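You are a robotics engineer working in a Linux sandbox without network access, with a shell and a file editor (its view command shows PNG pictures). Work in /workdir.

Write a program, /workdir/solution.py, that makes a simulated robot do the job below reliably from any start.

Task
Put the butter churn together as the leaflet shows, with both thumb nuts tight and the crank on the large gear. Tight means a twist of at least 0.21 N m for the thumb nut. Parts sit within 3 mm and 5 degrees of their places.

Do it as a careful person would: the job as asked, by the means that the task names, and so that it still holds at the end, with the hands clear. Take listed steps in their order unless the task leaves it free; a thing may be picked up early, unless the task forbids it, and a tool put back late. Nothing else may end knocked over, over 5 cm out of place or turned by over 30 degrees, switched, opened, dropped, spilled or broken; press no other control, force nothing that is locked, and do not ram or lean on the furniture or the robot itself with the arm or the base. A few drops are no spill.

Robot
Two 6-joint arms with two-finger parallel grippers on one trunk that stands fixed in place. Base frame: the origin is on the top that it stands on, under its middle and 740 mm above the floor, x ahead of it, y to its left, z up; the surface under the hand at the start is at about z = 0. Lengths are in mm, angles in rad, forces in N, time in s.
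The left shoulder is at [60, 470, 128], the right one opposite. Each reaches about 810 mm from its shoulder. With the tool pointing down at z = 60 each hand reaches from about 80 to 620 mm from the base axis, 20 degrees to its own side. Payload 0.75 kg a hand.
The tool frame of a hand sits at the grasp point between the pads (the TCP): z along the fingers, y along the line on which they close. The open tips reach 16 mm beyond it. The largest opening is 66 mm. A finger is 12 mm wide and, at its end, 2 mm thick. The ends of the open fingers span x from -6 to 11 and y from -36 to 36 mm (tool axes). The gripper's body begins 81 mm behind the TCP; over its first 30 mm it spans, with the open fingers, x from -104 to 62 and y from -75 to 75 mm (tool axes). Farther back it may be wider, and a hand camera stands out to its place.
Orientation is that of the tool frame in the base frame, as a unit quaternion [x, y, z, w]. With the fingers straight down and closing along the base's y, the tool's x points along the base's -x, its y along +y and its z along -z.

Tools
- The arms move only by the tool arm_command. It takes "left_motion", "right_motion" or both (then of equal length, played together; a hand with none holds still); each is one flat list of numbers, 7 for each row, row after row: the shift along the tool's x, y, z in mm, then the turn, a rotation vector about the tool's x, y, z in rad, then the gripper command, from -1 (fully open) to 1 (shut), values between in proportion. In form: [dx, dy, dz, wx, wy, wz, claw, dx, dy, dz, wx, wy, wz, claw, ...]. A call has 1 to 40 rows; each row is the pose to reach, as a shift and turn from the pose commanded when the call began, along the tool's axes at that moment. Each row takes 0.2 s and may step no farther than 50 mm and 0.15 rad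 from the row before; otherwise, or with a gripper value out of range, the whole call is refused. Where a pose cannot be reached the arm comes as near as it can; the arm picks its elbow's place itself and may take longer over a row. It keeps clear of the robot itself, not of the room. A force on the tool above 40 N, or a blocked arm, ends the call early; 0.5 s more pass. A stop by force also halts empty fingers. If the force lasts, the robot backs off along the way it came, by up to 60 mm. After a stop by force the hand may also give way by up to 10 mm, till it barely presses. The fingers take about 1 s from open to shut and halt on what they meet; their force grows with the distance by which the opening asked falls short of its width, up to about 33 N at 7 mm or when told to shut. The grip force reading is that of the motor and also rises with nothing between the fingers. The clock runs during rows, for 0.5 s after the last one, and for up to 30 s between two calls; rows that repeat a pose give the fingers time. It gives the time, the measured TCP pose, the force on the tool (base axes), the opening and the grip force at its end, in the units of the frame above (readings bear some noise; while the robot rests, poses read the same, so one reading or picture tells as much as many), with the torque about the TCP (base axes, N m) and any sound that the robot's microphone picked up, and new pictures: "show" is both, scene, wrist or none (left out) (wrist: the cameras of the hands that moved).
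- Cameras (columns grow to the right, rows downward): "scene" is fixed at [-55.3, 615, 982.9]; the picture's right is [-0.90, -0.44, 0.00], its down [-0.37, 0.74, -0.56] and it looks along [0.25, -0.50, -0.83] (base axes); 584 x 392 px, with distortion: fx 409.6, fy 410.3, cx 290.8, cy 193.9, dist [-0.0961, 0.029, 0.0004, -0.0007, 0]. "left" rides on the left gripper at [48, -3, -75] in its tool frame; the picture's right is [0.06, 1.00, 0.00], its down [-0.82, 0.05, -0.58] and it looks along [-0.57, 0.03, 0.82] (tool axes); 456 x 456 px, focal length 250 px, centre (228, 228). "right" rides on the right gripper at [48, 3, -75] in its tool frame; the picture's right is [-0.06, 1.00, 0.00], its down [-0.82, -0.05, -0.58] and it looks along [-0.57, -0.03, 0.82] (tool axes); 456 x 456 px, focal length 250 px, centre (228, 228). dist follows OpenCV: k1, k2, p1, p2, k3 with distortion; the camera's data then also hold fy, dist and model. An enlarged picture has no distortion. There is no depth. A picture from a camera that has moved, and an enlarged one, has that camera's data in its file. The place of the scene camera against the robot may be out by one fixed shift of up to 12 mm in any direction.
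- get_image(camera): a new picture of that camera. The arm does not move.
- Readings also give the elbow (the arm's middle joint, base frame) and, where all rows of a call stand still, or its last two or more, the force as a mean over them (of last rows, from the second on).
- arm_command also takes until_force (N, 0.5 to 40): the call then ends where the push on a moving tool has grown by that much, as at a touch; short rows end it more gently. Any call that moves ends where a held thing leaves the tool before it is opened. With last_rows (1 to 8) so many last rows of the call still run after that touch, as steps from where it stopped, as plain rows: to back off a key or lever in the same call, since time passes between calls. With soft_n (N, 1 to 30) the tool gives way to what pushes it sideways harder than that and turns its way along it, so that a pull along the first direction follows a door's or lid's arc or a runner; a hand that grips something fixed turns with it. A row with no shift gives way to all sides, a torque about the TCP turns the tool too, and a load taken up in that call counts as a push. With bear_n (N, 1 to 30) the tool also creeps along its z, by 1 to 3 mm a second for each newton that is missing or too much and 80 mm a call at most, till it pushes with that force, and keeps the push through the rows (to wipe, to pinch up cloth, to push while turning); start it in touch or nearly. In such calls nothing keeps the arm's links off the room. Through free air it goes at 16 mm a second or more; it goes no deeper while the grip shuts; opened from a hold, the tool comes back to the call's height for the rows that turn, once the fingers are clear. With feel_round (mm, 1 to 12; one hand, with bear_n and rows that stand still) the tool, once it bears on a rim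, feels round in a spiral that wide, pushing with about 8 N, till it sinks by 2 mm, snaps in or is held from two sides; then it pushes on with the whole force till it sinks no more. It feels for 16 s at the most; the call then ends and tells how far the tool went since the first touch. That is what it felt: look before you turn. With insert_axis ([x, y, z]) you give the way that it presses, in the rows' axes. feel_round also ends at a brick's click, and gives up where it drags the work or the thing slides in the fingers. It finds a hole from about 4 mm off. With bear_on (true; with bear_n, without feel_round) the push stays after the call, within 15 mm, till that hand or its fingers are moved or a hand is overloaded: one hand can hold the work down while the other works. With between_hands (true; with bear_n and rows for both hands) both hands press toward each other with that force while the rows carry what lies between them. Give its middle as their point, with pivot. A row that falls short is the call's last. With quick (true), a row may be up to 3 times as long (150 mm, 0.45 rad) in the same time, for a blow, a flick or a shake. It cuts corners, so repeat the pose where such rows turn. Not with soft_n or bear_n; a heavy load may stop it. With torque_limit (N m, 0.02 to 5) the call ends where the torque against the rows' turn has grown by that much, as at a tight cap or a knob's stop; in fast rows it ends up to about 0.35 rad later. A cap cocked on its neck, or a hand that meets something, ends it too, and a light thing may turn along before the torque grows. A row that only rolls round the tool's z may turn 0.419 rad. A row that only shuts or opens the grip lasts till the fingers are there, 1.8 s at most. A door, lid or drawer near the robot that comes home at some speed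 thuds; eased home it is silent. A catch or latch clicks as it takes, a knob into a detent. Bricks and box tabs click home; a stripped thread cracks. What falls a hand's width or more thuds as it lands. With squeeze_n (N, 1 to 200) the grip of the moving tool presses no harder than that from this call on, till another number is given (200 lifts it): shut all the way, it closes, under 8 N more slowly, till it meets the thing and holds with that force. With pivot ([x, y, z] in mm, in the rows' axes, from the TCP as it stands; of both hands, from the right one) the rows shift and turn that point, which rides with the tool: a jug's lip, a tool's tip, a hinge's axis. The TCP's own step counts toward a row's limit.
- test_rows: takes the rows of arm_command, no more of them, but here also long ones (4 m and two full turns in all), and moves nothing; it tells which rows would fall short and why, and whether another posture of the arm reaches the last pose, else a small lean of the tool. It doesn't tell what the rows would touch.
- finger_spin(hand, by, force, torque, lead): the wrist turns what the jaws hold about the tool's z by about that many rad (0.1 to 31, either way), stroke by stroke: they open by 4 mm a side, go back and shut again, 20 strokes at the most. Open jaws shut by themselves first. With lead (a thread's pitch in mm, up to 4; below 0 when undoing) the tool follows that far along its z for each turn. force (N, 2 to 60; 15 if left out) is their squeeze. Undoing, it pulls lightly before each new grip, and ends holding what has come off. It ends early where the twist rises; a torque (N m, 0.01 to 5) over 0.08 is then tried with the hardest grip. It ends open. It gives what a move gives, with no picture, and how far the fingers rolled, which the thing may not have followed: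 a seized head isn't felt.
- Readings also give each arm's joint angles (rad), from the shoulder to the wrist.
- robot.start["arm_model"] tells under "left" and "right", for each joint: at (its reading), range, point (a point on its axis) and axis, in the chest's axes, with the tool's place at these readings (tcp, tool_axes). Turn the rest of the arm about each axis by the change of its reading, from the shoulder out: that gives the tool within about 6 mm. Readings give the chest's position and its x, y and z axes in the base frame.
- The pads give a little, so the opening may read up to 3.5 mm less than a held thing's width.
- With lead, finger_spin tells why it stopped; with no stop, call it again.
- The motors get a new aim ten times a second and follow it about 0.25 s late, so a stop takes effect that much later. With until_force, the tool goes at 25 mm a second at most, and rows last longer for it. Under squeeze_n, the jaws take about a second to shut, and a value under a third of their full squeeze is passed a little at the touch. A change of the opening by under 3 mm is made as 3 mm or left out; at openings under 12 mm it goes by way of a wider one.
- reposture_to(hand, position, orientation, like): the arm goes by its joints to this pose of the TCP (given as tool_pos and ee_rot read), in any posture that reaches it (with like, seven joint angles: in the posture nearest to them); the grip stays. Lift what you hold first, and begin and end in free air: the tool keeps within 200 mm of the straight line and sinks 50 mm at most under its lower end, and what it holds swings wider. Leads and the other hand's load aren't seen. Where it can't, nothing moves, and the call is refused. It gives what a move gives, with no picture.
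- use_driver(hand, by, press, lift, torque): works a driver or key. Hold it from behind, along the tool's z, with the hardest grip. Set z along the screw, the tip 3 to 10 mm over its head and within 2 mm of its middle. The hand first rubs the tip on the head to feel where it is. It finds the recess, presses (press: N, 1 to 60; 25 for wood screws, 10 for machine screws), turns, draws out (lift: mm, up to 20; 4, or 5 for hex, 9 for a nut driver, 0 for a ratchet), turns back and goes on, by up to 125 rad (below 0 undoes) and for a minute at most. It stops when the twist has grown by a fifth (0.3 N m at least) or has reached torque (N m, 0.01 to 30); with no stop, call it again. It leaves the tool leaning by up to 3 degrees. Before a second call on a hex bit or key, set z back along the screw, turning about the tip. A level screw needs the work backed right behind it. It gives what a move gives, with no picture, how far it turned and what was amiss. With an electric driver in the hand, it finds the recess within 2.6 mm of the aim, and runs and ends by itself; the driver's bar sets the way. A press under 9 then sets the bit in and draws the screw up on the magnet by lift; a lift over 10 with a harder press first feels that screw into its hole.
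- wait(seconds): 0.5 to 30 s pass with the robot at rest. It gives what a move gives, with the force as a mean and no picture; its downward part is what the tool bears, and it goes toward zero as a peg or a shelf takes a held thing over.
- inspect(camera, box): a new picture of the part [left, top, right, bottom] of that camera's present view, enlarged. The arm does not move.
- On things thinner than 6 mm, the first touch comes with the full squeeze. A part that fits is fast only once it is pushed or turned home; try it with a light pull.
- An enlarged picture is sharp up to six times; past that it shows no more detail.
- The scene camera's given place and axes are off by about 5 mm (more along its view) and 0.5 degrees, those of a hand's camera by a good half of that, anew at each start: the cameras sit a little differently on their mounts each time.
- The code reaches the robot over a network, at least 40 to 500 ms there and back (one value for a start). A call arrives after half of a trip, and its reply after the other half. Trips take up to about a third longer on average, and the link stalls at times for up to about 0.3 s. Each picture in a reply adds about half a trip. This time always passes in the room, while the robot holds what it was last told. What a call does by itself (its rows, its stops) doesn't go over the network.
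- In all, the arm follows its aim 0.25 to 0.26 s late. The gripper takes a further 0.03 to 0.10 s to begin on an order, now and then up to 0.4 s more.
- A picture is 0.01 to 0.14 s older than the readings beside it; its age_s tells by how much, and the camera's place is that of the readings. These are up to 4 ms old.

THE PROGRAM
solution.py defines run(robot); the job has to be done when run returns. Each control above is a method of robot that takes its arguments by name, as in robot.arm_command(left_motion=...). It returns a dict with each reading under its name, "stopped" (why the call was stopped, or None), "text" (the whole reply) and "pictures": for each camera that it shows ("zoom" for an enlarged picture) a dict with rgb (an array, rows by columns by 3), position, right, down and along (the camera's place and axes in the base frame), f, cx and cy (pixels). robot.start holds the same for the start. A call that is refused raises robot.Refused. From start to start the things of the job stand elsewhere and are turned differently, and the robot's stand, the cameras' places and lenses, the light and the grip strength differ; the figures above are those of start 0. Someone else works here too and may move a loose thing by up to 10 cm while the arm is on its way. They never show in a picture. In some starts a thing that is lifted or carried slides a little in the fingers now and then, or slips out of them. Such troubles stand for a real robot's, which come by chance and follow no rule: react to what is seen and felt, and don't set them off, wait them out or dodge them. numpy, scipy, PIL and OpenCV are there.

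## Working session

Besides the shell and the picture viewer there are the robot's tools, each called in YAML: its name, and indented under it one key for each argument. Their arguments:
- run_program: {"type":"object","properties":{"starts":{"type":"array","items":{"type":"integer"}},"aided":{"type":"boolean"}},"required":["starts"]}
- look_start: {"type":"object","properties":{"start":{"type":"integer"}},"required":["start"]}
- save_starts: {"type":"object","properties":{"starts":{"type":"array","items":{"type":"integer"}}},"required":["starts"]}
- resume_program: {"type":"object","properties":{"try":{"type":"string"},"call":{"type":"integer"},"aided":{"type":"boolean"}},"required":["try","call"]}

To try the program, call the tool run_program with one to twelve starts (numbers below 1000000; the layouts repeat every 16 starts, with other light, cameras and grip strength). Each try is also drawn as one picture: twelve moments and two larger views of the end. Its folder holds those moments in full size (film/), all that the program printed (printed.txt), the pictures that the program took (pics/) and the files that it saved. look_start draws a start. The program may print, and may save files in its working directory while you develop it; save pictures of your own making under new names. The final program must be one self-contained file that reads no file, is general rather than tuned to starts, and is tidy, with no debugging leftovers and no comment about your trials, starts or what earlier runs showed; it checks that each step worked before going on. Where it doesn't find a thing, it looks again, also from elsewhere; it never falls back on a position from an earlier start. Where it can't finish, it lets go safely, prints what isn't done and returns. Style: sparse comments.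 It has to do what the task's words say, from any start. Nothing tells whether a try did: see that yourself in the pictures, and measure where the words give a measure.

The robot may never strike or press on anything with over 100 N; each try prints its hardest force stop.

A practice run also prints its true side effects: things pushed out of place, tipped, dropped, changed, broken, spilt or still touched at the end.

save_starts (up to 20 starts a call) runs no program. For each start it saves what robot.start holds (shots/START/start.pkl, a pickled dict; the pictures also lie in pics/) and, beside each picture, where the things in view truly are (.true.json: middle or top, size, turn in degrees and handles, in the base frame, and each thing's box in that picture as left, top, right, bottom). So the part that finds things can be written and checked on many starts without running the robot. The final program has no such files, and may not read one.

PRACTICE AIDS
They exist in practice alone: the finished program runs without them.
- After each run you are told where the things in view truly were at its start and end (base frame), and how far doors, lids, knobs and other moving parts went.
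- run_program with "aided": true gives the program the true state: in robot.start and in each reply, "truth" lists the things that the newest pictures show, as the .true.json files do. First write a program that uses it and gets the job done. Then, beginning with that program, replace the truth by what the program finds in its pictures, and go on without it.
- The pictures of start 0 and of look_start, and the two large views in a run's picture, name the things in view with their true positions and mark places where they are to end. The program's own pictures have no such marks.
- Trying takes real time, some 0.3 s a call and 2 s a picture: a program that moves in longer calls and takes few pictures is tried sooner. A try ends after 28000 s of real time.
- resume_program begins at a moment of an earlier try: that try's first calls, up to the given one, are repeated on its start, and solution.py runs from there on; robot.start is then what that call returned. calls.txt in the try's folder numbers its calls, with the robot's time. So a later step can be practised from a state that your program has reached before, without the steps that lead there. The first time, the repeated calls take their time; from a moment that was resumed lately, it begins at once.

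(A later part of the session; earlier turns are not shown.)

```bash
cd /workdir && ls && wc -l src/*.py dev/*.py && cat mk.sh && ls runs | tail -20
```

```text
dev
ev.sh
mk.sh
pics
runs
shots
show.sh
solution.py
src
start0
tmp
   318 src/a_geometry.py
   194 src/b_belief.py
   201 src/c_vision.py
   136 src/d_arm.py
    97 src/e_room.py
   103 src/f_bench.py
   190 src/g_search.py
   280 src/h_handling.py
   245 src/i_churn.py
  1764 dev/core.py
    29 dev/e1.py
    29 dev/e10.py
    35 dev/e11.py
    14 dev/e12.py
    12 dev/e13.py
     7 dev/e14.py
    26 dev/e2.py
    47 dev/e3.py
    41 dev/e4.py
    17 dev/e5.py
    18 dev/e6.py
    24 dev/e7.py
    17 dev/e8.py
    16 dev/e9.py
    37 dev/exp0.py
   132 dev/hooks.py
    13 dev/log.py
    24 dev/main.py
   197 dev/off.py
    23 dev/offl.py
    54 dev/plans.py
    17 dev/survey0.py
    16 dev/top.py
  4373 total
#!/bin/bash
cd /workdir; cat src/[a-y]_*.py > dev/core.py; cat dev/core.py dev/hooks.py "$@" > solution.py; python3 -c "import ast;ast.parse(open('solution.py').read())"
020_start10
020_start11
020_start12
020_start2
020_start3
020_start4
020_start5
020_start6
020_start7
020_start8
020_start9
021_start17
021_start23
022_start17
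022_start23
023_start0
024_start1
024_start2
024_start3
024_start4
```

```bash
cd /workdir && cat src/a_geometry.py src/b_belief.py
```

```text
"""Assemble the butter churn: jar, dasher, lid, thumb nuts, small gear, large gear, crank.

Lengths are in mm and angles in rad. Poses are 4x4 matrices; twists are (shift, turn).
"""
from copy import copy
from itertools import islice, takewhile

import cv2
import numpy as np
from scipy.spatial import ConvexHull
from scipy.spatial.transform import Rotation

PI = np.pi
DEG = PI / 180
norm = np.linalg.norm
RNG = np.random.default_rng(0)


class Trouble(Exception):
    """A step did not work out."""


# ---------------------------------------------------------------- geometry

def turn(vector):
    return cv2.Rodrigues(np.array(vector, float))[0]


def turn_of(R):
    return Rotation.from_matrix(R).as_rotvec()


def rot_y(a):
    c, s = np.cos(a), np.sin(a)
    return np.array([[c, 0, s], [0, 1, 0], [-s, 0, c]])


def rot_z(a):
    c, s = np.cos(a), np.sin(a)
    return np.array([[c, -s, 0], [s, c, 0], [0, 0, 1]])


def pose(p=(0, 0, 0), R=None):
    T = np.eye(4)
    T[:3, 3] = p
    if R is not None:
        T[:3, :3] = R
    return T


def flat(x, y, z, yaw=0.0):
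    return pose((x, y, z), rot_z(yaw))


def inv(T):
    return pose(-T[:3, :3].T @ T[:3, 3], T[:3, :3].T)


def apply(T, points):
    return np.asarray(points, float) @ T[:3, :3].T + T[:3, 3]


def raised(T, dz):
    return pose((0, 0, dz)) @ T


def step(twist):
    return pose(twist[:3], turn(twist[3:]))


def step_of(T):
    return np.r_[T[:3, 3], turn_of(T[:3, :3])]


def adjoint(T):
    R = T[:3, :3]
    return np.block([[R, np.cross(T[:3, 3], R.T).T], [np.zeros((3, 3)), R]])


def yaw_of(T):
    return np.arctan2(T[1, 0] - T[0, 1], T[0, 0] + T[1, 1])


def tilt_of(T):
    return np.arccos(np.clip(T[2, 2], -1, 1))


def wrap(a, period=2 * PI):
    return (a + period / 2) % period - period / 2


def pointing(yaw, lean=0.0):
    """Fingers down with the camera looking toward yaw; lean swings the tips that way."""
    return rot_z(yaw) @ rot_y(PI - lean)


def spread(shift, height, tilt, yaw):
    """Standard deviations of a pose, the angles given in degrees."""
    return np.array([shift, shift, height, tilt * DEG, tilt * DEG, yaw * DEG])


# ---------------------------------------------------------------- shapes

def line(a, b):
    """Rows of (point, tangent), about one for each mm."""
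    a, b = np.array(a, float), np.array(b, float)
    n = max(1, round(norm(b - a)))
    t = (np.arange(n)[:, None] + 0.5) / n
    return np.hstack([a + t * (b - a), np.tile((b - a) / norm(b - a), (n, 1))])


def arc(x, y, z, r, start=0.0, end=2 * PI):
    n = round(r * (end - start))
    a = start + (end - start) * (np.arange(n) + 0.5) / n
    return np.c_[x + r * np.cos(a), y + r * np.sin(a), z + 0 * a, -np.sin(a), np.cos(a), 0 * a]


def outline(corners, z):
    return np.vstack([line((*corners[i - 1], z), (*corners[i], z)) for i in range(len(corners))])


def uprights(corners, low, high):
    return np.vstack([line((*c, low), (*c, high)) for c in corners])


def rect(hx, hy, x=0.0):
    return [(x - hx, -hy), (x + hx, -hy), (x + hx, hy), (x - hx, hy)]


def polygon(r, n=16, x=0.0, y=0.0):
    return [(x + r * np.cos(a), y + r * np.sin(a)) for a in np.arange(n) * 2 * PI / n]


def prism(corners, low, high):
    return np.array([(*c, z) for c in corners for z in (low, high)], float)


def rod(r, low, high, x=0.0, y=0.0):
    return prism(polygon(r, 16, x, y), low, high)


def planes(vertices):
    return np.unique(ConvexHull(vertices).equations.round(5), axis=0)


def blocked(points, eye, solids, margin):
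    """Which points are hidden from eye by convex solids, each grown by margin."""
    hidden = np.zeros(len(points), bool)
    for solid in solids:
        near = points @ solid[:, :3].T + solid[:, 3] - margin
        rate = solid[:, :3] @ eye + solid[:, 3] - margin - near
        t = -near / np.where(abs(rate) < 1e-9, 1e-9, rate)
        hidden |= np.where(rate < 0, t, 0).max(1).clip(0) < np.where(rate >= 0, t, 1).min(1).clip(None, 1)
    return hidden


class Shape:
    """Sharp edges, upright round rods (r, low, high, x, y), convex solids and spots by colour."""

    def __init__(self, edges, rods=(), solids=(), spots=None, period=2 * PI, contrast=6.0, bulk=None,
                 lookalikes=1, error=0.15):
        self.edges, self.rods = np.vstack(edges), rods
        self.period, self.contrast, self.error = period, contrast, error
        self.twins = np.arange(lookalikes) * period / lookalikes
        self.spots = {colour: np.array(points, float) for colour, points in (spots or {}).items()}
        self.solids = [planes(s) for s in solids]
        self.bulk = bulk or list(solids)
        walls = [uprights(polygon(r, max(6, int(r / 2)), x, y), low, high)[::11, :3] for r, low, high, x, y in rods]
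        self.points = np.vstack([self.edges[::4, :3], *self.bulk, *walls])
        self.height = self.points[:, 2].max()
        self.radius = norm(self.points[:, :2], axis=1).max()
        self.girth = abs(self.points[:, 1]).max()

    def contours(self, eye):
        found = [self.edges]
        for r, low, high, x, y in self.rods:
            away = np.hypot(eye[0] - x, eye[1] - y)
            if away > 1.2 * r:
                angles = np.arctan2(eye[1] - y, eye[0] - x) + np.arccos(r / away) * np.array([1, -1])
                found.append(uprights([(x + r * np.cos(a), y + r * np.sin(a)) for a in angles], low, high))
        return np.vstack(found)


POST_X, SHOULDER_Z, STUD_Z = 85.1, 135.5, 164.0
BASE_Z, RECESS_Z, JAR_FLOOR, JAR_TOP = 23.0, 16.0, 6.0, 120.0
SPIGOT, LID_TOP, PIN_Y, PIN_TOP = 5.0, 17.0, 40.5, 35.0
TRAY_FLOOR, TRAY_HALF = 4.0, 124.8
DASHER_TOP, HUB_TOP, CRANK_HOLE = 145.0, 22.0, -25.5
SMALL_TEETH, LARGE_TEETH = 10, 22


def disc_spots(r, z, n=8):
    return [(*c, z) for c in polygon(r, n)]


def teeth(count, root, tip, top):
    """Edges and solids of a gear's teeth; one tooth lies along y."""
    flank = np.array([(root, -1.45), (tip - 2.6, -1.35), (tip, -0.4), (tip, 0.4), (tip - 2.6, 1.35), (root, 1.45)])
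    edges, solids = [], []
    for a in PI / 2 + np.arange(count) * 2 * PI / count:
        c = flank @ rot_z(a)[:2, :2].T
        edges += [line((*c[i], top), (*c[i + 1], top)) for i in (0, 1, 3, 4)]
        edges.append(uprights(c[2:4], 1, top - 1))
        solids.append(prism(c, 0, top))
    return edges, solids


def stand_shape():
    base, sides = rect(110, 68), (-POST_X, POST_X)
    return Shape(
        [outline(base, BASE_Z), outline(base, 0)[::2], uprights(base, 0, BASE_Z), arc(0, 0, BASE_Z, 53.4)]
        + [arc(x, 0, SHOULDER_Z, 7.5) for x in sides],
        [r for x in sides for r in ((7.5, BASE_Z + 12, SHOULDER_Z, x, 0), (4, SHOULDER_Z + 2, STUD_Z - 2, x, 0))],
        [prism(base, 0, BASE_Z)] + [s for x in sides for s in (rod(7.5, 0, SHOULDER_Z, x), rod(4, 0, STUD_Z, x))],
        {"brown": [(x, y, BASE_Z) for x in (-100, -65, 65, 100) for y in (-58, -30, 30, 58)]}, PI)


def tray_shape():
    h, c = TRAY_HALF, TRAY_HALF - 18
    edges = [line(*(np.array([(-c, h, 9.5), (c, h, 9.5)]) @ rot_z(k * PI / 2))) for k in range(4)]
    spots = [(x, y, TRAY_FLOOR) for x in np.linspace(-110, 110, 6) for y in np.linspace(-110, 110, 6)]
    rim = [outline(rect(r, r), 11)[::3, :3] for r in (h - 1, h - 4)]
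    return Shape(edges, spots={"tray": spots}, period=PI / 2, bulk=rim, error=4.0)


def jar_shape():
    return Shape([arc(0, 0, JAR_TOP, 52), arc(0, 0, JAR_TOP, 48), arc(0, 0, 0.3, 51)],
                 [(52, 5, JAR_TOP - 2, 0, 0)], spots={"any": disc_spots(40, JAR_TOP)}, period=0, contrast=2.5,
                 bulk=[rod(52.5, 0, JAR_TOP)], error=0.4)


def dasher_shape():
    end, blades = rect(3.75, 3.75), (rect(43.5, 2.4), rect(2.4, 43.5))
    edges = [outline(end, DASHER_TOP), uprights(end, 126, DASHER_TOP - 1), arc(0, 0, 124.5, 5.9)]
    for k in range(4):
        for y in (-2.4, 2.4):
            ends = np.array([(9, y, 58.6), (37, y, 58.6), (43.3, y, 8), (43.3, y, 52)]) @ rot_z(k * PI / 2)
            edges += [line(*ends[:2]), line(*ends[2:])[::2]]
    return Shape(edges, [(5.9, 64, 123, 0, 0)],
                 [prism(end, 0, DASHER_TOP), rod(5.9, 0, 124.5)] + [prism(b, 0, 58.6) for b in blades],
                 {"wood": disc_spots(18, 58.6, 4) + disc_spots(32, 58.6, 4) + disc_spots(5.95, 80, 6)}, PI / 2)


def lid_shape():
    ears, joint = rect(102, 18), np.arcsin(18 / 56)
    edges = [arc(0, 0, LID_TOP, 6.4), arc(0, PIN_Y, PIN_TOP - 0.3, 3.7), uprights(ears, SPIGOT, LID_TOP)]
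    for s in (-1, 1):
        edges.append(arc(s * POST_X, 0, LID_TOP, 5))
        for z, every in ((LID_TOP, 1), (SPIGOT, 2)):
            rim = [arc(0, 0, z, 56, s * PI / 2 - PI / 2 + joint, s * PI / 2 + PI / 2 - joint),
                   line((s * 102, -18, z), (s * 102, 18, z))]
            rim += [line((s * 54, y, z), (s * 102, y, z)) for y in (-18, 18)]
            edges += [e[::every] for e in rim]
    return Shape(edges, [(4, LID_TOP + 1, PIN_TOP - 2, 0, PIN_Y)],
                 [rod(56, SPIGOT, LID_TOP), prism(ears, SPIGOT, LID_TOP), rod(4, SPIGOT, PIN_TOP, 0, PIN_Y),
                  rod(46, 0, SPIGOT)],
                 {"wood": disc_spots(25, LID_TOP) + disc_spots(49, LID_TOP, 10)
                  + [(x, y, LID_TOP) for x in (-96, -70, 70, 96) for y in (-12, 12)]}, lookalikes=2)


def nut_shape():
    rim = polygon(14, 12)
    return Shape([outline(rim, 15), outline(rim, 3.5)[::2], arc(0, 0, 15, 4.2)], [(13.8, 4, 14, 0, 0)],
                 [prism(rim, 3.5, 15), rod(7, 0, 3.5)], {"yellow": disc_spots(7, 15) + disc_spots(11.5, 15)}, PI / 6)


def small_gear_shape():
    edges, solids = teeth(SMALL_TEETH, 9.6, 15, 9.2)
    hole = outline(rect(4.45, 4.45), 19)
    return Shape(edges + [hole, hole, arc(0, 0, 18.5, 8.7)], [(8.8, 11, 18, 0, 0)],
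                 solids + [rod(8.7, 0, 18.5), rod(9.4, 0, 9.2)], {"yellow": disc_spots(7.3, 19) + disc_spots(10, 9.3)}, PI,
                 bulk=[rod(15, 0, 9.2), rod(8.8, 0, 19)], lookalikes=SMALL_TEETH // 2)


def large_gear_shape():
    edges, solids = teeth(LARGE_TEETH, 25, 30, 9.2)
    end = rect(5.15, 5.15)
    square = [outline(end, 35.6), uprights(end, HUB_TOP + 1, 35)]
    return Shape(edges + 2 * square + [outline(end, HUB_TOP), arc(0, 0, HUB_TOP - 0.3, 9.4), arc(0, 0, 9.3, 9.5)],
                 [(9.5, 11, HUB_TOP - 1, 0, 0)],
                 solids + [rod(24.5, 0, 9.2), rod(9.4, 0, HUB_TOP - 0.3), prism(end, 0, 35.6)],
                 {"red": disc_spots(15, 9.3) + disc_spots(24, 9.3, 12)}, PI,
                 bulk=[rod(30, 0, 9.2), rod(9.5, 0, HUB_TOP), prism(end, 0, 36)], lookalikes=LARGE_TEETH // 2)


def crank_shape():
    bar = rect(36.5, 11)
    return Shape([outline(bar, 11), outline(bar, 0)[::2], uprights(bar, 0, 11),
                  outline(rect(6.25, 6.25, CRANK_HOLE), 11), arc(25.6, 0, 42.3, 8.4)[::2]],
                 [(9, 13, 40, 25.6, 0)], [prism(bar, 0, 11), rod(8.3, 0, 42.3, 25.6), rod(9, 0, 40, 25.6)],
                 {"wood": [(x, y, 44) for x, y in polygon(4.5, 6, 25.6)],
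                  "dark": [(x, y, 11) for x in (-34, -15, -5, 5) for y in (-7, 7)]})


SHAPES = {"stand": stand_shape(), "tray": tray_shape(), "jar": jar_shape(), "dasher": dasher_shape(),
          "lid": lid_shape(), "nut": nut_shape(), "small gear": small_gear_shape(),
          "large gear": large_gear_shape(), "crank": crank_shape()}

# One finger, with y measured outward from its pad.
FINGER = np.array([(x, y, 16) for x in (-2.4, 7.4) for y in (0, 1.6)]
                  + [(x, y, -62) for x in (-29, 24) for y in (7, 36)], float)
KNUCKLE = prism([(-30, 3.3), (36, 3.3), (36, 60), (-30, 60)], -81, -54)
FINGER_EDGES = [((6.2, -0.1, 16), (-1.3, -0.1, 16)), ((-2.45, 0.2, 13), (-16.23, 4.05, -25)),
                ((9.2, 2.7, 13), (12.73, 10.9, -5))]
PALM = [prism(rect(83, 75, -21), -190, -81), prism(rect(24, 26, 50), -105, -68)]


def both_fingers(points, opening):
    return [(np.array(points, float) + (0, opening / 2, 0)) * (1, s, 1) for s in (1, -1)]


def finger_shape(opening):
    edges = [line(*ends) for edge in FINGER_EDGES for ends in both_fingers(edge, opening)]
    return Shape(edges)


def hand_solids(opening):
    return both_fingers(FINGER, opening) + both_fingers(KNUCKLE * (1, 0.72, 1), opening) + PALM


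# ---------------------------------------------------------------- what is known, and how well

class Belief:
    """One Kalman filter over the arms' errors, the camera mounts and the things' poses."""

    def __init__(self):
        self.cov = np.zeros((0, 0))
        self.members = []

    def add(self, member, size):
        n = len(self.cov)
        self.cov = np.pad(self.cov, (0, size))
        self.members.append(member)
        return slice(n, n + size)

    def reset(self, slot, sigma):
        self.cov[slot, :] = self.cov[:, slot] = 0
        self.cov[slot, slot] = np.diag(np.square(sigma))

    def relative(self, eye, frame):
        """The pose of frame seen from eye, and how that changes with the state."""
        T = frame.world()
        return inv(eye.world()) @ T, adjoint(inv(T)) @ (frame.jacobian() - eye.jacobian())

    def update(self, eye, frame, seen, information):
        total = np.zeros(len(self.cov))
        for _ in range(5):
            T, J = self.relative(eye, frame)
            gain = self.cov @ J.T @ np.linalg.solve(np.eye(6) + information @ J @ self.cov @ J.T, information)
            change = gain @ (step_of(inv(T) @ seen) + J @ total) - total
            total += change
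            for member in self.members:
                member.shift(change[member.slot])
            if abs(change).max() < 0.01:
                break
        cov = self.cov - gain @ J @ self.cov
        self.cov = (cov + cov.T) / 2


class Frame:
    """A pose that rides on a parent frame, or stands in the base frame."""

    def __init__(self, belief, parent=None, local=np.eye(4), sigma=np.zeros(6)):
        self.belief, self.slot = belief, belief.add(self, 6)
        self.put(parent, local, sigma)

    def put(self, parent, local, sigma):
        self.parent, self.local = parent, local.copy()
        self.belief.reset(self.slot, sigma)

    def loosen(self, sigma, about=np.eye(4)):
        """Add doubt, given in the axes of a pose within this frame."""
        root = adjoint(about) * sigma
        self.belief.cov[self.slot, self.slot] += root @ root.T

    def shift(self, change):
        self.local = self.local @ step(change)

    def world(self):
        return self.parent.world() @ self.local if self.parent else self.local

    def jacobian(self):
        J = self.parent.jacobian() if self.parent else np.zeros((6, len(self.belief.cov)))
        J[:, self.slot] += adjoint(self.world())
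        return J


class Thing(Frame):
    def __init__(self, belief, kind):
        super().__init__(belief)
        self.kind, self.shape = kind, SHAPES[kind]
        self.known = self.fitted = False

    def points(self):
        return apply(self.world(), self.shape.points)

    def spin(self, angle):
        """Turn the frame about its own z, and give that turn."""
        T, cov = flat(0, 0, 0, angle), self.belief.cov
        self.local = self.local @ T
        cov[self.slot, :] = adjoint(inv(T)) @ cov[self.slot, :]
        cov[:, self.slot] = cov[:, self.slot] @ adjoint(inv(T)).T
        return T


class Linkage:
    """An arm's kinematics. Joints are mirrored on the left, so that both arms read alike."""

    def __init__(self, start, side):
        model = start["arm_model"][side]
        self.signs = np.array([-1, 1, 1, -1, 1, -1]) if side == "left" else np.ones(6)
        shoulder, elbow, wrist = (np.array(model["point"][i], float) for i in (1, 3, 5))
        self.shoulder = shoulder + np.round(start["chest position"])
        self.upper, self.fore = norm(elbow - shoulder), norm(wrist - elbow)
        self.hand = norm(model["tcp"] - wrist)
        upper, fore = elbow - shoulder, wrist - elbow
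        self.crook = model["at"][3] - np.arctan2(np.cross(upper, fore) @ model["axis"][3], upper @ fore)
        self.limits = np.sort(self.joints(np.array(model["range"]).T).T, axis=1)

    def joints(self, readings):
        return np.asarray(readings, float)[..., [0, 1, 3, 4, 5, 6]] * self.signs

    def chain(self, q):
        """The tool's pose, and a point on each joint's axis with its direction."""
        waist = rot_z(q[0])
        fore = waist @ rot_y(q[1] + q[2])
        roll = fore @ rot_z(q[3])
        R = roll @ rot_y(q[4]) @ rot_z(q[5])
        elbow = self.shoulder + self.upper * (waist @ rot_y(q[1] + self.crook))[:, 2]
        wrist = elbow + self.fore * fore[:, 2]
        points = np.array([self.shoulder, self.shoulder, elbow, wrist, wrist, wrist])
        axes = np.array([waist[:, 2], waist[:, 1], waist[:, 1], fore[:, 2], roll[:, 1], R[:, 2]])
        return pose(wrist + self.hand * R[:, 2], R), points, axes

    def forward(self, q):
        return self.chain(q)[0]

    def stretch(self, T):
        """How much farther the wrist could go from the shoulder."""
        return self.upper + self.fore - norm(T[:3, 3] - self.hand * T[:3, 2] - self.shoulder)

    def inverse(self, T):
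        w = T[:3, 3] - self.hand * T[:3, 2] - self.shoulder
        bend = np.arccos(np.clip((w @ w - self.upper ** 2 - self.fore ** 2) / (2 * self.upper * self.fore), -1, 1))
        pitch = (np.arctan2(np.hypot(w[0], w[1]), w[2])
                 - np.arctan2(self.fore * np.sin(bend), self.upper + self.fore * np.cos(bend)))
        waist = np.arctan2(w[1], w[0])
        M = (rot_z(waist) @ rot_y(pitch + bend)).T @ T[:3, :3]
        return np.array([waist, pitch - self.crook, bend + self.crook, np.arctan2(M[1, 2], M[0, 2]),
                         np.arccos(np.clip(M[2, 2], -1, 1)), np.arctan2(M[2, 1], -M[2, 0])])

    def blend(self, T, readings):
        """The joints from a pose and from joint readings, both of which come rounded."""
        q = self.inverse(T)
        _, points, axes = self.chain(q)
        J = np.vstack([np.cross(axes, T[:3, 3] - points).T / 65, axes.T])
        return q + np.linalg.solve(J.T @ J + np.eye(6), (self.joints(readings) - q).clip(-0.01, 0.01))


class Tool:
    """The true tool frame: the readings, corrected by joint offsets, sag, a shift and passing slack."""

    SLACK = np.r_[[0.45] * 3, [0.1 * DEG] * 3]
    JITTER = np.r_[[0.08] * 3, [0.04 * DEG] * 3]

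    def __init__(self, belief, linkage):
        self.belief, self.linkage, self.slot = belief, linkage, belief.add(self, 18)
        self.errors = np.zeros(18)
        self.q = None
        belief.reset(self.slot, np.r_[np.array([1.5, 1.5, 2, 2.5, 2.5, 2.5, 0.3, 0.3, 0.3]) * DEG, 4, 4, 4, self.SLACK])

    def follow(self, q):
        if self.q is not None:
            slack, cov = slice(self.slot.stop - 6, self.slot.stop), self.belief.cov
            keep = np.exp(-norm(q - self.q) / 0.6)
            self.errors[12:] *= keep
            cov[slack, :] *= keep
            cov[:, slack] *= keep
            cov[slack, slack] += np.diag(self.SLACK ** 2 * (1 - keep ** 2) + self.JITTER ** 2)
        self.q = q

    def shift(self, change):
        self.errors += change

    def offsets(self, q):
        """The matrix that takes the first nine errors to joint offsets at q."""
        _, points, axes = self.linkage.chain(q)
        lever = np.cross(points[5] + 100 * axes[5] - points, (0, 0, -1 / 400))
        return np.c_[np.eye(6), np.diag((lever * axes).sum(1))[:, [1, 2, 4]]]

    def bent(self, q):
        return q + self.offsets(q) @ self.errors[:9]

    def forward(self, q):
        """Where the tool truly stands when the joints read q."""
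        return pose(self.errors[9:12]) @ self.linkage.forward(self.bent(q)) @ step(self.errors[12:])

    def inverse(self, T):
        q = bent = self.linkage.inverse(pose(-self.errors[9:12]) @ T @ inv(step(self.errors[12:])))
        for _ in range(2):
            q = bent - self.offsets(q) @ self.errors[:9]
        return q

    def world(self):
        return self.forward(self.q)

    def jacobian(self):
        _, points, axes = self.linkage.chain(self.bent(self.q))
        twists = np.vstack([np.cross(points + self.errors[9:12], axes).T, axes.T])
        J = np.zeros((6, len(self.belief.cov)))
        J[:, self.slot] = np.c_[twists @ self.offsets(self.q), np.eye(6)[:, :3], adjoint(self.world())]
        return J
```

```bash
cd /workdir && cat src/c_vision.py src/d_arm.py src/e_room.py
```

```text
# ---------------------------------------------------------------- pictures

class View:
    """One picture from a hand's camera."""

    def __init__(self, picture):
        self.rgb = np.asarray(picture["rgb"])
        self.f, self.centre = picture["f"], np.array([picture["cx"], picture["cy"]]) - 0.5
        self.size = np.array(self.rgb.shape[1::-1])
        self.smooth = cv2.GaussianBlur(self.rgb.astype(np.float32), (0, 0), 0.8)
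        self.slopes = {}

    def pixels(self, points):
        return self.centre + self.f * points[..., :2] / points[..., 2:3].clip(1)

    def rays(self, uv):
        return np.c_[(uv - self.centre) / self.f, np.ones(len(uv))]

    def at(self, image, uv):
        index = np.rint(uv.clip(0, self.size - 1)).astype(int)
        return image[index[..., 1], index[..., 0]]

    def inside(self, uv, border=3):
        return ((uv > border) & (uv < self.size - 1 - border)).all(-1)

    def project(self, T, edges):
        """Pixels, edge normals and pixels per mm along the edge."""
        points = apply(T, edges[:, :3])
        uv = self.pixels(points)
        along = (self.pixels(points + 0.1 * edges[:, 3:] @ T[:3, :3].T) - uv) * 10
        length = norm(along, axis=1) + 1e-9
        return uv, np.c_[-along[:, 1], along[:, 0]] / length[:, None], length * (points[:, 2] > 20)

    def project_all(self, R, p, edges):
        """Pixels and edge normals for many poses at once."""
        points = edges[:, :3] @ R.transpose(0, 2, 1) + p[:, None]
        uv = self.pixels(points)
        along = self.pixels(points + edges[:, 3:] @ R.transpose(0, 2, 1)) - uv
        return uv, along[..., ::-1] * (-1, 1) / (norm(along, axis=2, keepdims=True) + 1e-9)

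    def support(self, uv, normals, blur, contrast):
        """From 0 to 1: how well the picture shows an edge across each normal."""
        if blur not in self.slopes:
            soft = cv2.GaussianBlur(self.rgb.astype(np.float32), (0, 0), blur)
            gx, gy = (cv2.Sobel(soft, -1, *d) * blur / 8 for d in ((1, 0), (0, 1)))
            self.slopes[blur] = np.dstack([(gx * gx).sum(2), 2 * (gx * gy).sum(2), (gy * gy).sum(2)])
        xx, xy, yy = np.moveaxis(self.at(self.slopes[blur], uv), -1, 0)
        c, s = normals[..., 0], normals[..., 1]
        across = (xx * c * c + xy * c * s + yy * s * s).clip(0)
        sharp = (np.sqrt(across) - 1.5 * np.sqrt((xx + yy - across).clip(0))).clip(0)
        return sharp / (sharp + contrast) * self.inside(uv, 1)

    def nearest_edges(self, uv, normals, reach, contrast):
        """The offset along each normal to the likeliest edge, and its weight."""
        k = np.arange(-reach - 1, reach + 1.1, 0.5)
        profile = 0
        for aside in (-1, 0, 1):
            grid = (uv + aside * normals[:, ::-1] * (1, -1))[:, None] + k[:, None] * normals[:, None]
            grid = grid.astype(np.float32)
            profile = profile + cv2.remap(self.smooth, grid[..., 0], grid[..., 1], cv2.INTER_CUBIC,
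                                          borderMode=cv2.BORDER_REPLICATE) / 3
        slope = norm(profile[:, 2:] - profile[:, :-2], axis=2)
        before, here, after, k = slope[:, :-2], slope[:, 1:-1], slope[:, 2:], k[2:-2]
        merit = ((here > before) & (here >= after) & (here > 0.55 * contrast)) * np.sqrt(here)
        merit = merit * np.exp(-0.5 * (k / (0.6 * reach)) ** 2)
        at = np.arange(len(uv)), merit.argmax(1)
        a, b, c = before[at], here[at], after[at]
        offset = k[at[1]] + 0.25 * (a - c) / np.minimum(a - 2 * b + c, -1e-6)
        return offset.clip(-reach, reach), (merit[at] > 0) * np.minimum(b / (1.6 * contrast), 1)

    def white(self):
        """The colour of the table."""
        pixels = self.smooth[::4, ::4].reshape(-1, 3)
        bright = pixels.max(1)
        pale = (np.ptp(pixels, axis=1) < 0.2 * bright) & (bright > np.percentile(bright, 45))
        return np.median(pixels[pale], axis=0) if pale.sum() > 50 else np.full(3, 150.0)

    def colours(self, white):
        hue, saturation, value = cv2.split(cv2.cvtColor(self.smooth / np.float32(white), cv2.COLOR_RGB2HSV))
        hue = wrap(hue, 360)
        return {
            "red": (abs(hue) < 12) & (saturation > 0.4) & (value > 0.25),
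            "brown": (hue > 4) & (hue < 33) & (saturation > 0.17) & (saturation < 0.7) & (value > 0.2) & (value < 1.05),
            "wood": (hue > 22) & (hue < 44) & (saturation > 0.3) & (saturation < 0.8) & (value > 0.4),
            "yellow": (hue > 32) & (hue < 68) & (saturation > np.where(hue > 44, 0.3, 0.6)) & (value > 0.25),
            "tray": ((abs(hue) > 150) & (saturation > 0.2)) | ((saturation < 0.16) & (value > 0.35) & (value < 0.85)),
            "dark": (saturation < 0.3) & (value < 0.6),
            "any": value > 0.3,
        }


class Match:
    """A shape fitted to the edges in one picture. Poses are in the camera's frame."""

    def __init__(self, view, shape, T, cov, screens):
        self.view, self.shape, self.screens = view, shape, screens
        self.T = self.guess = T
        self.cov = cov + np.diag(spread(0.05, 0.05, 0.02, 0.02) ** 2)
        self.information = np.zeros((6, 6))
        self.quality = self.crown = 0.0
        self.choose_edges()

    def unhidden(self, points):
        free = ~blocked(points, inv(self.T)[:3, 3], self.shape.solids, -0.15)
        for T, solids, margin in self.screens:
            if free.any():
                free[free] = ~blocked(apply(inv(T) @ self.T, points[free]), inv(T)[:3, 3], solids, margin)
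        return free

    def choose_edges(self):
        edges = self.shape.contours(inv(self.T)[:3, 3])
        uv, _, length = self.view.project(self.T, edges)
        length = length * self.view.inside(uv)
        spacing = max(2.5, length.sum() / 700)
        edges = edges[np.arange(len(edges)) * 0.618034 % 1 < length / spacing]
        self.edges = edges[self.unhidden(edges[:, :3])]

    def shown(self):
        """The share of the shape's near side that the picture shows."""
        eye = inv(self.T)[:3, 3]
        points = self.shape.contours(eye)[::5, :3]
        points = points[~blocked(points, eye, self.shape.solids, -0.15)]
        return (self.view.inside(self.view.pixels(apply(self.T, points))) & self.unhidden(points)).mean()

    def rates(self, normals):
        """How far each edge moves along its normal, in pixels, with a twist of the shape."""
        p = apply(self.T, self.edges[:, :3])
        g = np.c_[normals, -(normals * p[:, :2]).sum(1) / p[:, 2]] * self.view.f / p[:, 2:] @ self.T[:3, :3]
        return np.c_[g, np.cross(self.edges[:, :3], g)]

    def doubt(self):
        J = self.rates(self.view.project(self.T, self.edges)[1])
        return np.sqrt(np.percentile(((J @ self.cov) * J).sum(1), 85))

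    def search(self, tries=1200):
        """Try random poses within the doubt, from coarse to fine."""
        doubt, root = self.doubt(), np.linalg.cholesky(self.cov)
        edges = self.edges[::max(1, len(self.edges) // 110)]
        best, scale = np.zeros(6), 1.3
        while scale * doubt > 0.7:
            blur = 2 ** np.clip(round(np.log2(scale * doubt / 5)), 0, 3)
            draws = best + scale * RNG.standard_normal((tries, 6)) * (np.arange(tries) > 0)[:, None]
            twists = draws @ root.T
            R = self.guess[:3, :3] @ Rotation.from_rotvec(twists[:, 3:]).as_matrix()
            uv, normals = self.view.project_all(R, apply(self.guess, twists[:, :3]), edges)
            score = self.view.support(uv, normals, 1.1 * blur, self.shape.contrast).mean(1)
            k = (score - 0.002 * (draws ** 2).sum(1)).argmax()
            best, scale, tries = draws[k], scale * 0.42, max(tries // 2, 150)
            self.T = self.guess @ step(twists[k])

    def refine(self):
        grain = max(1.0, 0.3 * self.view.f / norm(self.T[:3, 3]))
        for i, reach in enumerate(np.array([4, 3, 2.5, 2, 2]) * grain):
            if i in (0, 2):
                self.choose_edges()
            if len(self.edges) < 12:
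                return
            uv, normals, _ = self.view.project(self.T, self.edges)
            offset, strength = self.view.nearest_edges(uv, normals, reach, self.shape.contrast)
            J, moved = self.rates(normals), np.zeros(6)
            for _ in range(3):
                weight = strength / (1 + ((offset - J @ moved) / (0.35 * reach)) ** 2) ** 2 / (0.8 * grain) ** 2
                H = J.T @ (weight[:, None] * J)
                so_far = step_of(inv(self.guess) @ self.T)
                pull = J.T @ (weight * offset)
                moved = np.linalg.solve(np.eye(6) + self.cov @ H, self.cov @ pull - so_far)
            self.T = self.T @ step(moved)
        hit = (strength > 0) & (abs(offset - J @ moved) < 0.9 * grain)
        self.quality = hit.mean()
        upper = self.edges[:, 2] > self.shape.height / 2
        self.crown = self.view.support(uv, normals, 1.1, self.shape.contrast) @ upper / (upper.sum() + 1)
        self.seen = self.T @ step(np.linalg.solve(H + np.diag(spread(2, 2, 4, 4) ** -2), pull - H @ moved))
        self.weigh(H / (weight.sum() + 1e-9))

    def weigh(self, H):
        """Edges err together: they count as a dozen readings, and tell the distance poorly."""
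        points = apply(self.T, self.edges[:, :3])
        middle = points.mean(0)
        size = norm(middle) / self.view.f
        error = self.shape.error + 0.2 * size
        H = H * 12 * self.quality ** 2 * (size / error) ** 2
        sight = np.r_[middle @ self.T[:3, :3], 0, 0, 0] * 0.6 * error / norm(points.std(0))
        self.information = np.linalg.solve(np.eye(6) + H @ np.outer(sight, sight), H)

    def merit(self):
        moved = step_of(inv(self.guess) @ self.T)
        return self.quality - 0.003 * moved @ np.linalg.solve(self.cov, moved)

    def run(self, tries=1200):
        """The best of a fit from the guess and of up to three from a search."""
        fits = [self]
        for k in range(4 if len(self.edges) >= 12 else 0):
            fits.append(copy(self))
            if k:
                fits[-1].search(tries)
            fits[-1].refine()
            if k and not 0.4 < max(fit.quality for fit in fits) < 0.85:
                break
        return max(fits, key=Match.merit)


# ---------------------------------------------------------------- moving an arm

def camera_mount(side):
    s = 1 if side == "left" else -1
    right, along = np.array([0.06 * s, 0.9982, 0]), np.array([-0.5738, 0.0346 * s, 0.8183])
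    axes = Rotation.from_matrix(np.c_[right, np.cross(along, right), along]).as_matrix()
    return pose((47.5, -3 * s, -75.7), axes)


class Arm:
    """Moves are given in joint readings; the commands allow for each joint's sag and play."""

    PLAY = np.array([2.7, 13.5, 4.5, 2.2, 3.2, 2.2]) / 1000
    WIDEST = 66.0

    def __init__(self, robot, belief, side):
        self.robot, self.side = robot, side
        self.linkage = Linkage(robot.start, side)
        self.tool = Tool(belief, self.linkage)
        self.camera = Frame(belief, self.tool, camera_mount(side), spread(3, 3, 0.4, 0.4))
        self.read(robot.start)
        self.command, self.sag = self.tool.q, np.zeros(6)
        self.opening, self.held, self.adrift = self.WIDEST, None, True

    def read(self, reply):
        T = pose(reply[self.side + "_tool_pos"], Rotation.from_quat(reply[self.side + "_ee_rot"]).as_matrix())
        self.tool.follow(self.linkage.blend(T, reply[self.side + "_joint angles"]))
        self.width = reply[self.side + "_grip_width"]
        self.reply = reply

    def strain(self, q):
        """Small in an easy posture, infinite near a joint's end or a singular posture."""
        bend = q[2] - self.linkage.crook
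        spare = min((q - self.linkage.limits[:, 0]).min(), (self.linkage.limits[:, 1] - q).min(),
                    bend - 0.15, q[4] - 0.3, 1.6 - abs(q[3]), 1.9 - abs(q[0]))
        return np.inf if spare < 0.07 else 0.25 / spare + 0.1 * q[5] ** 2

    def play(self, rows, goal, **options):
        """Play rows that end at the commanded joints goal; tells whether they ran to their end."""
        motion = np.c_[rows, np.full(len(rows), 1 - 2 * self.opening / self.WIDEST)].ravel().tolist()
        self.read(self.robot.arm_command(**{self.side + "_motion": motion}, **options))
        ran = not self.reply["stopped"] and "out of reach" not in self.reply["text"]
        self.command = goal if ran else self.tool.q + self.sag
        self.adrift |= not ran
        return ran

    def send(self, commands, **options):
        for first in range(0, len(commands), 40):
            batch, back = commands[first:first + 40], inv(self.linkage.forward(self.command))
            if not self.play([step_of(back @ self.linkage.forward(q)) for q in batch], batch[-1], **options):
                raise Trouble("the %s arm was stopped: %s" % (self.side, self.reply["stopped"] or "out of reach"))

    def roll(self, angle, rate, **options):
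        """Turn the last joint alone to angle, by rate a row; tells whether it got there."""
        marks = np.linspace(self.command[5], angle, 2 + int(abs(angle - self.command[5]) / rate))[1:]
        return all(self.play([(0, 0, 0, 0, 0, a - self.command[5]) for a in batch], np.r_[self.command[:5], batch[-1]], **options)
                   for batch in np.array_split(marks, 1 + len(marks) // 40))

    def twist(self):
        """The torque that resists a roll, in N m."""
        return -self.tool.world()[:3, 2] @ self.reply[self.side + "_torque"]

    def follow(self, path, pace=28.0, learn=True):
        """Go along a path of joint readings, easing in and out. pace is in mm a row."""
        path = np.array([self.tool.q, *path])
        poses = [self.linkage.forward(q) for q in path]
        lengths = [max(norm(t[:3]), 300 * norm(t[3:]), 1e-6)
                   for t in (step_of(inv(a) @ b) for a, b in zip(poses, poses[1:]))]
        along = np.r_[0, np.cumsum(lengths)]
        count = int(along[-1] / pace) + (1 if along[-1] < 4 else 3)
        speed = np.minimum(np.minimum(np.arange(count) + 1, count - np.arange(count)), 3)
        marks = along[-1] * np.cumsum(speed) / speed.sum()
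        path = np.array([np.interp(marks, along, joint) for joint in path.T]).T
        stands, commands = self.tool.q, []
        side = ((self.command - stands - self.sag) / self.PLAY).clip(-0.5, 0.5)
        for q in path:
            moving = abs(q - stands) > 0.0007
            side = np.where(moving, np.sign(q - stands), side)
            stands = np.where(moving, q, stands)
            commands.append(q + self.sag + side * self.PLAY)
        self.send(self.gentle(commands + commands[-1:]))
        if learn:
            self.sag += (path[-1] - self.tool.q) * (0.7 if along[-1] > 40 else 0.3)

    def gentle(self, commands):
        """Put in rows wherever one step would be too long."""
        rows = []
        for a, b in zip([self.command] + commands, commands):
            t = step_of(inv(self.linkage.forward(a)) @ self.linkage.forward(b))
            rows += list(np.linspace(a, b, 2 + int(max(norm(t[:3]) / 42, norm(t[3:]) / 0.125)))[1:])
        return rows

    def line_to(self, T):
        here = self.tool.world()
        shift, swing = T[:3, 3] - here[:3, 3], turn_of(T[:3, :3] @ here[:3, :3].T)
        shares = np.linspace(0, 1, 2 + int(norm(shift) / 10 + norm(swing) / 0.1))[1:]
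        return [self.tool.inverse(pose(here[:3, 3] + s * shift, turn(s * swing) @ here[:3, :3])) for s in shares]

    def straight(self, T, pace=12.0, learn=True):
        self.follow(self.line_to(T), pace, learn)

    def rise(self, height, pace=12.0):
        """Go straight up by height, or as far as the arm reaches."""
        path = list(takewhile(lambda q: self.strain(q) < np.inf, self.line_to(raised(self.tool.world(), height))))
        if path:
            self.follow(path, pace)

    def travel(self, stops, pace):
        for q in stops:
            count = int(abs(q - self.tool.q).max() / 0.05)
            if count or q is stops[-1]:
                self.follow(np.linspace(self.tool.q, q, count + 2)[1:], pace)

    def settle(self, T, within=1.0, tries=5):
        for _ in range(tries):
            error = step_of(inv(self.tool.world()) @ T)
            if norm(error[:3]) < within and norm(error[3:]) < within / 80:
                break
            self.straight(T)

    def zero(self):
        """Have the commanded pose set outright, since rows only tell how it changes."""
        T = self.linkage.forward(self.command)
        self.read(self.robot.reposture_to(hand=self.side, position=T[:3, 3].tolist(), like=list(self.reply[self.side + "_joint angles"]),
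                                          orientation=Rotation.from_matrix(T[:3, :3]).as_quat().tolist()))
        self.adrift = False

    def relax(self):
        """Command the pose where the arm stands, so that it pushes on nothing."""
        self.send(self.gentle([self.tool.q + self.sag]))

    def grip(self, opening, **options):
        self.opening = opening
        self.send([self.command] * 3, **options)


# ---------------------------------------------------------------- keeping clear

def padded(solids):
    """The planes of convex solids as one array."""
    faces = [planes(s) for s in solids]
    return np.array([np.resize(f, (max(map(len, faces)), 4)) for f in faces])


class Room:
    """The gap between one arm, with what it carries, and everything else."""

    LINK_RADIUS, BODY_MARGIN, FAR = 48.0, 7.0, 40.0

    def __init__(self, arm, things, opening, load=None, grasp=None):
        self.arm = arm
        others = [t.points() for t in things if t.known and t is not load]
        self.points = np.vstack(others + [np.zeros((0, 3))])
        x, y, _ = arm.linkage.shoulder
        columns = [(x, side * y, z, r) for side in (1, -1) for z, r in ((25, 105), (70, 70), (120, 70), (170, 70))]
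        columns += [(0, 0, z, 60) for z in range(20, 500, 40)]
        self.fixed = np.vstack([arc(*c)[::12, :3] for c in columns])
        self.floor = max([t.shape.height + 15 for t in things if not t.known], default=0)
        # The leaflet leans back just beyond the work.
        self.back = max(self.points[:, 0].max(initial=0), 450)
        solids = hand_solids(opening) + ([apply(grasp, s) for s in load.shape.bulk] if load else [])
        self.corners, self.faces = np.vstack(solids), padded(solids)
        self.faces[2:6, :, 3] -= self.BODY_MARGIN

    def gap(self, q):
        T = self.arm.tool.forward(q)
        corners = apply(T, self.corners)
        gaps = [self.FAR, corners[:, 2].min() - self.floor, (self.back + 0.45 * corners[:, 2] - corners[:, 0]).min()]
        points = np.vstack([self.points, self.fixed])
        points = points[((points > corners.min(0) - self.FAR) & (points < corners.max(0) + self.FAR)).all(1)]
        if len(points):
            gaps.append((self.faces[..., :3] @ apply(inv(T), points).T + self.faces[..., 3:]).max(1).min())
        joints = self.arm.linkage.chain(self.arm.tool.bent(q))[1]
        tall = self.points[self.points[:, 2] > 60]
        for a, b in ((joints[1], joints[2]), (joints[2], joints[3])):
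            if len(tall):
                share = ((tall - a) @ (b - a) / norm(b - a) ** 2).clip(0, 1)
                gaps.append(norm(tall - a - share[:, None] * (b - a), axis=1).min() - self.LINK_RADIUS)
        return min(gaps)

    def cost(self, T, least=1.0):
        """How awkward a pose is; infinite where it cannot be had."""
        q = self.arm.tool.inverse(T)
        strain = self.arm.strain(q)
        if strain == np.inf:
            return strain
        gap = self.gap(q)
        return np.inf if gap < least else strain + 3 / (gap - least + 1)

    def clear(self, stops, margin):
        """Whether the way through stops keeps the margin, which tapers off toward both ends."""
        ends = [(self.arm.tool.forward(q), min(0.8 * gap, gap) - 0.5)
                for q, gap in ((q, self.gap(q)) for q in (stops[0], stops[-1]))]
        for a, b in zip(stops, stops[1:]):
            for q in np.linspace(a, b, 2 + int(norm((b - a) * (500, 500, 350, 200, 200, 130)) / 10))[1:]:
                T = self.arm.tool.forward(q)
                room = [gap + 0.3 * np.hypot(*(T - end)[:2, 3]) + 4 * norm(T[:3, :3] - end[:3, :3]) for end, gap in ends]
                if self.gap(q) < min(margin, *room):
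                    return False
        return True

    def lifted(self, q, height):
        """The posture above q, drawn in toward the shoulder as far as that height asks."""
        T = self.arm.tool.forward(q)
        T[2, 3] = max(T[2, 3], height)
        inward = np.r_[(self.arm.linkage.shoulder - T[:3, 3])[:2], 0]
        for share in np.arange(0, 0.6, 0.02):
            above = self.arm.tool.inverse(pose(share * inward) @ T)
            if self.arm.strain(above) < np.inf:
                return above
        return q

    def detours(self, start, goal):
        low = min(self.arm.tool.forward(q)[2, 3] for q in (start, goal))
        for rise in (0, 25, 50, 80, 110, 150, 190, 230, 280, 340):
            yield [self.lifted(start, low + rise), self.lifted(goal, low + rise)]
        rng = np.random.default_rng(0)
        for _ in range(250):
            height, near = low + rng.uniform(20, 300), (start, goal)[rng.integers(2)]
            T = pose(np.r_[rng.uniform(-220, 220, 2), 0]) @ self.arm.tool.forward(near)
            middle = self.lifted(self.arm.tool.inverse(T), height)
            if self.arm.strain(middle) < np.inf:
                yield [self.lifted(start, height), middle, self.lifted(goal, rng.uniform(low, height))]

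    def route(self, goal):
        start = self.arm.tool.q
        for margin in (22, 12):
            for stops in self.detours(start, goal):
                if self.clear([start, *stops, goal], margin):
                    return [*stops, goal]
        raise Trouble("the %s arm has no clear way" % self.arm.side)
```

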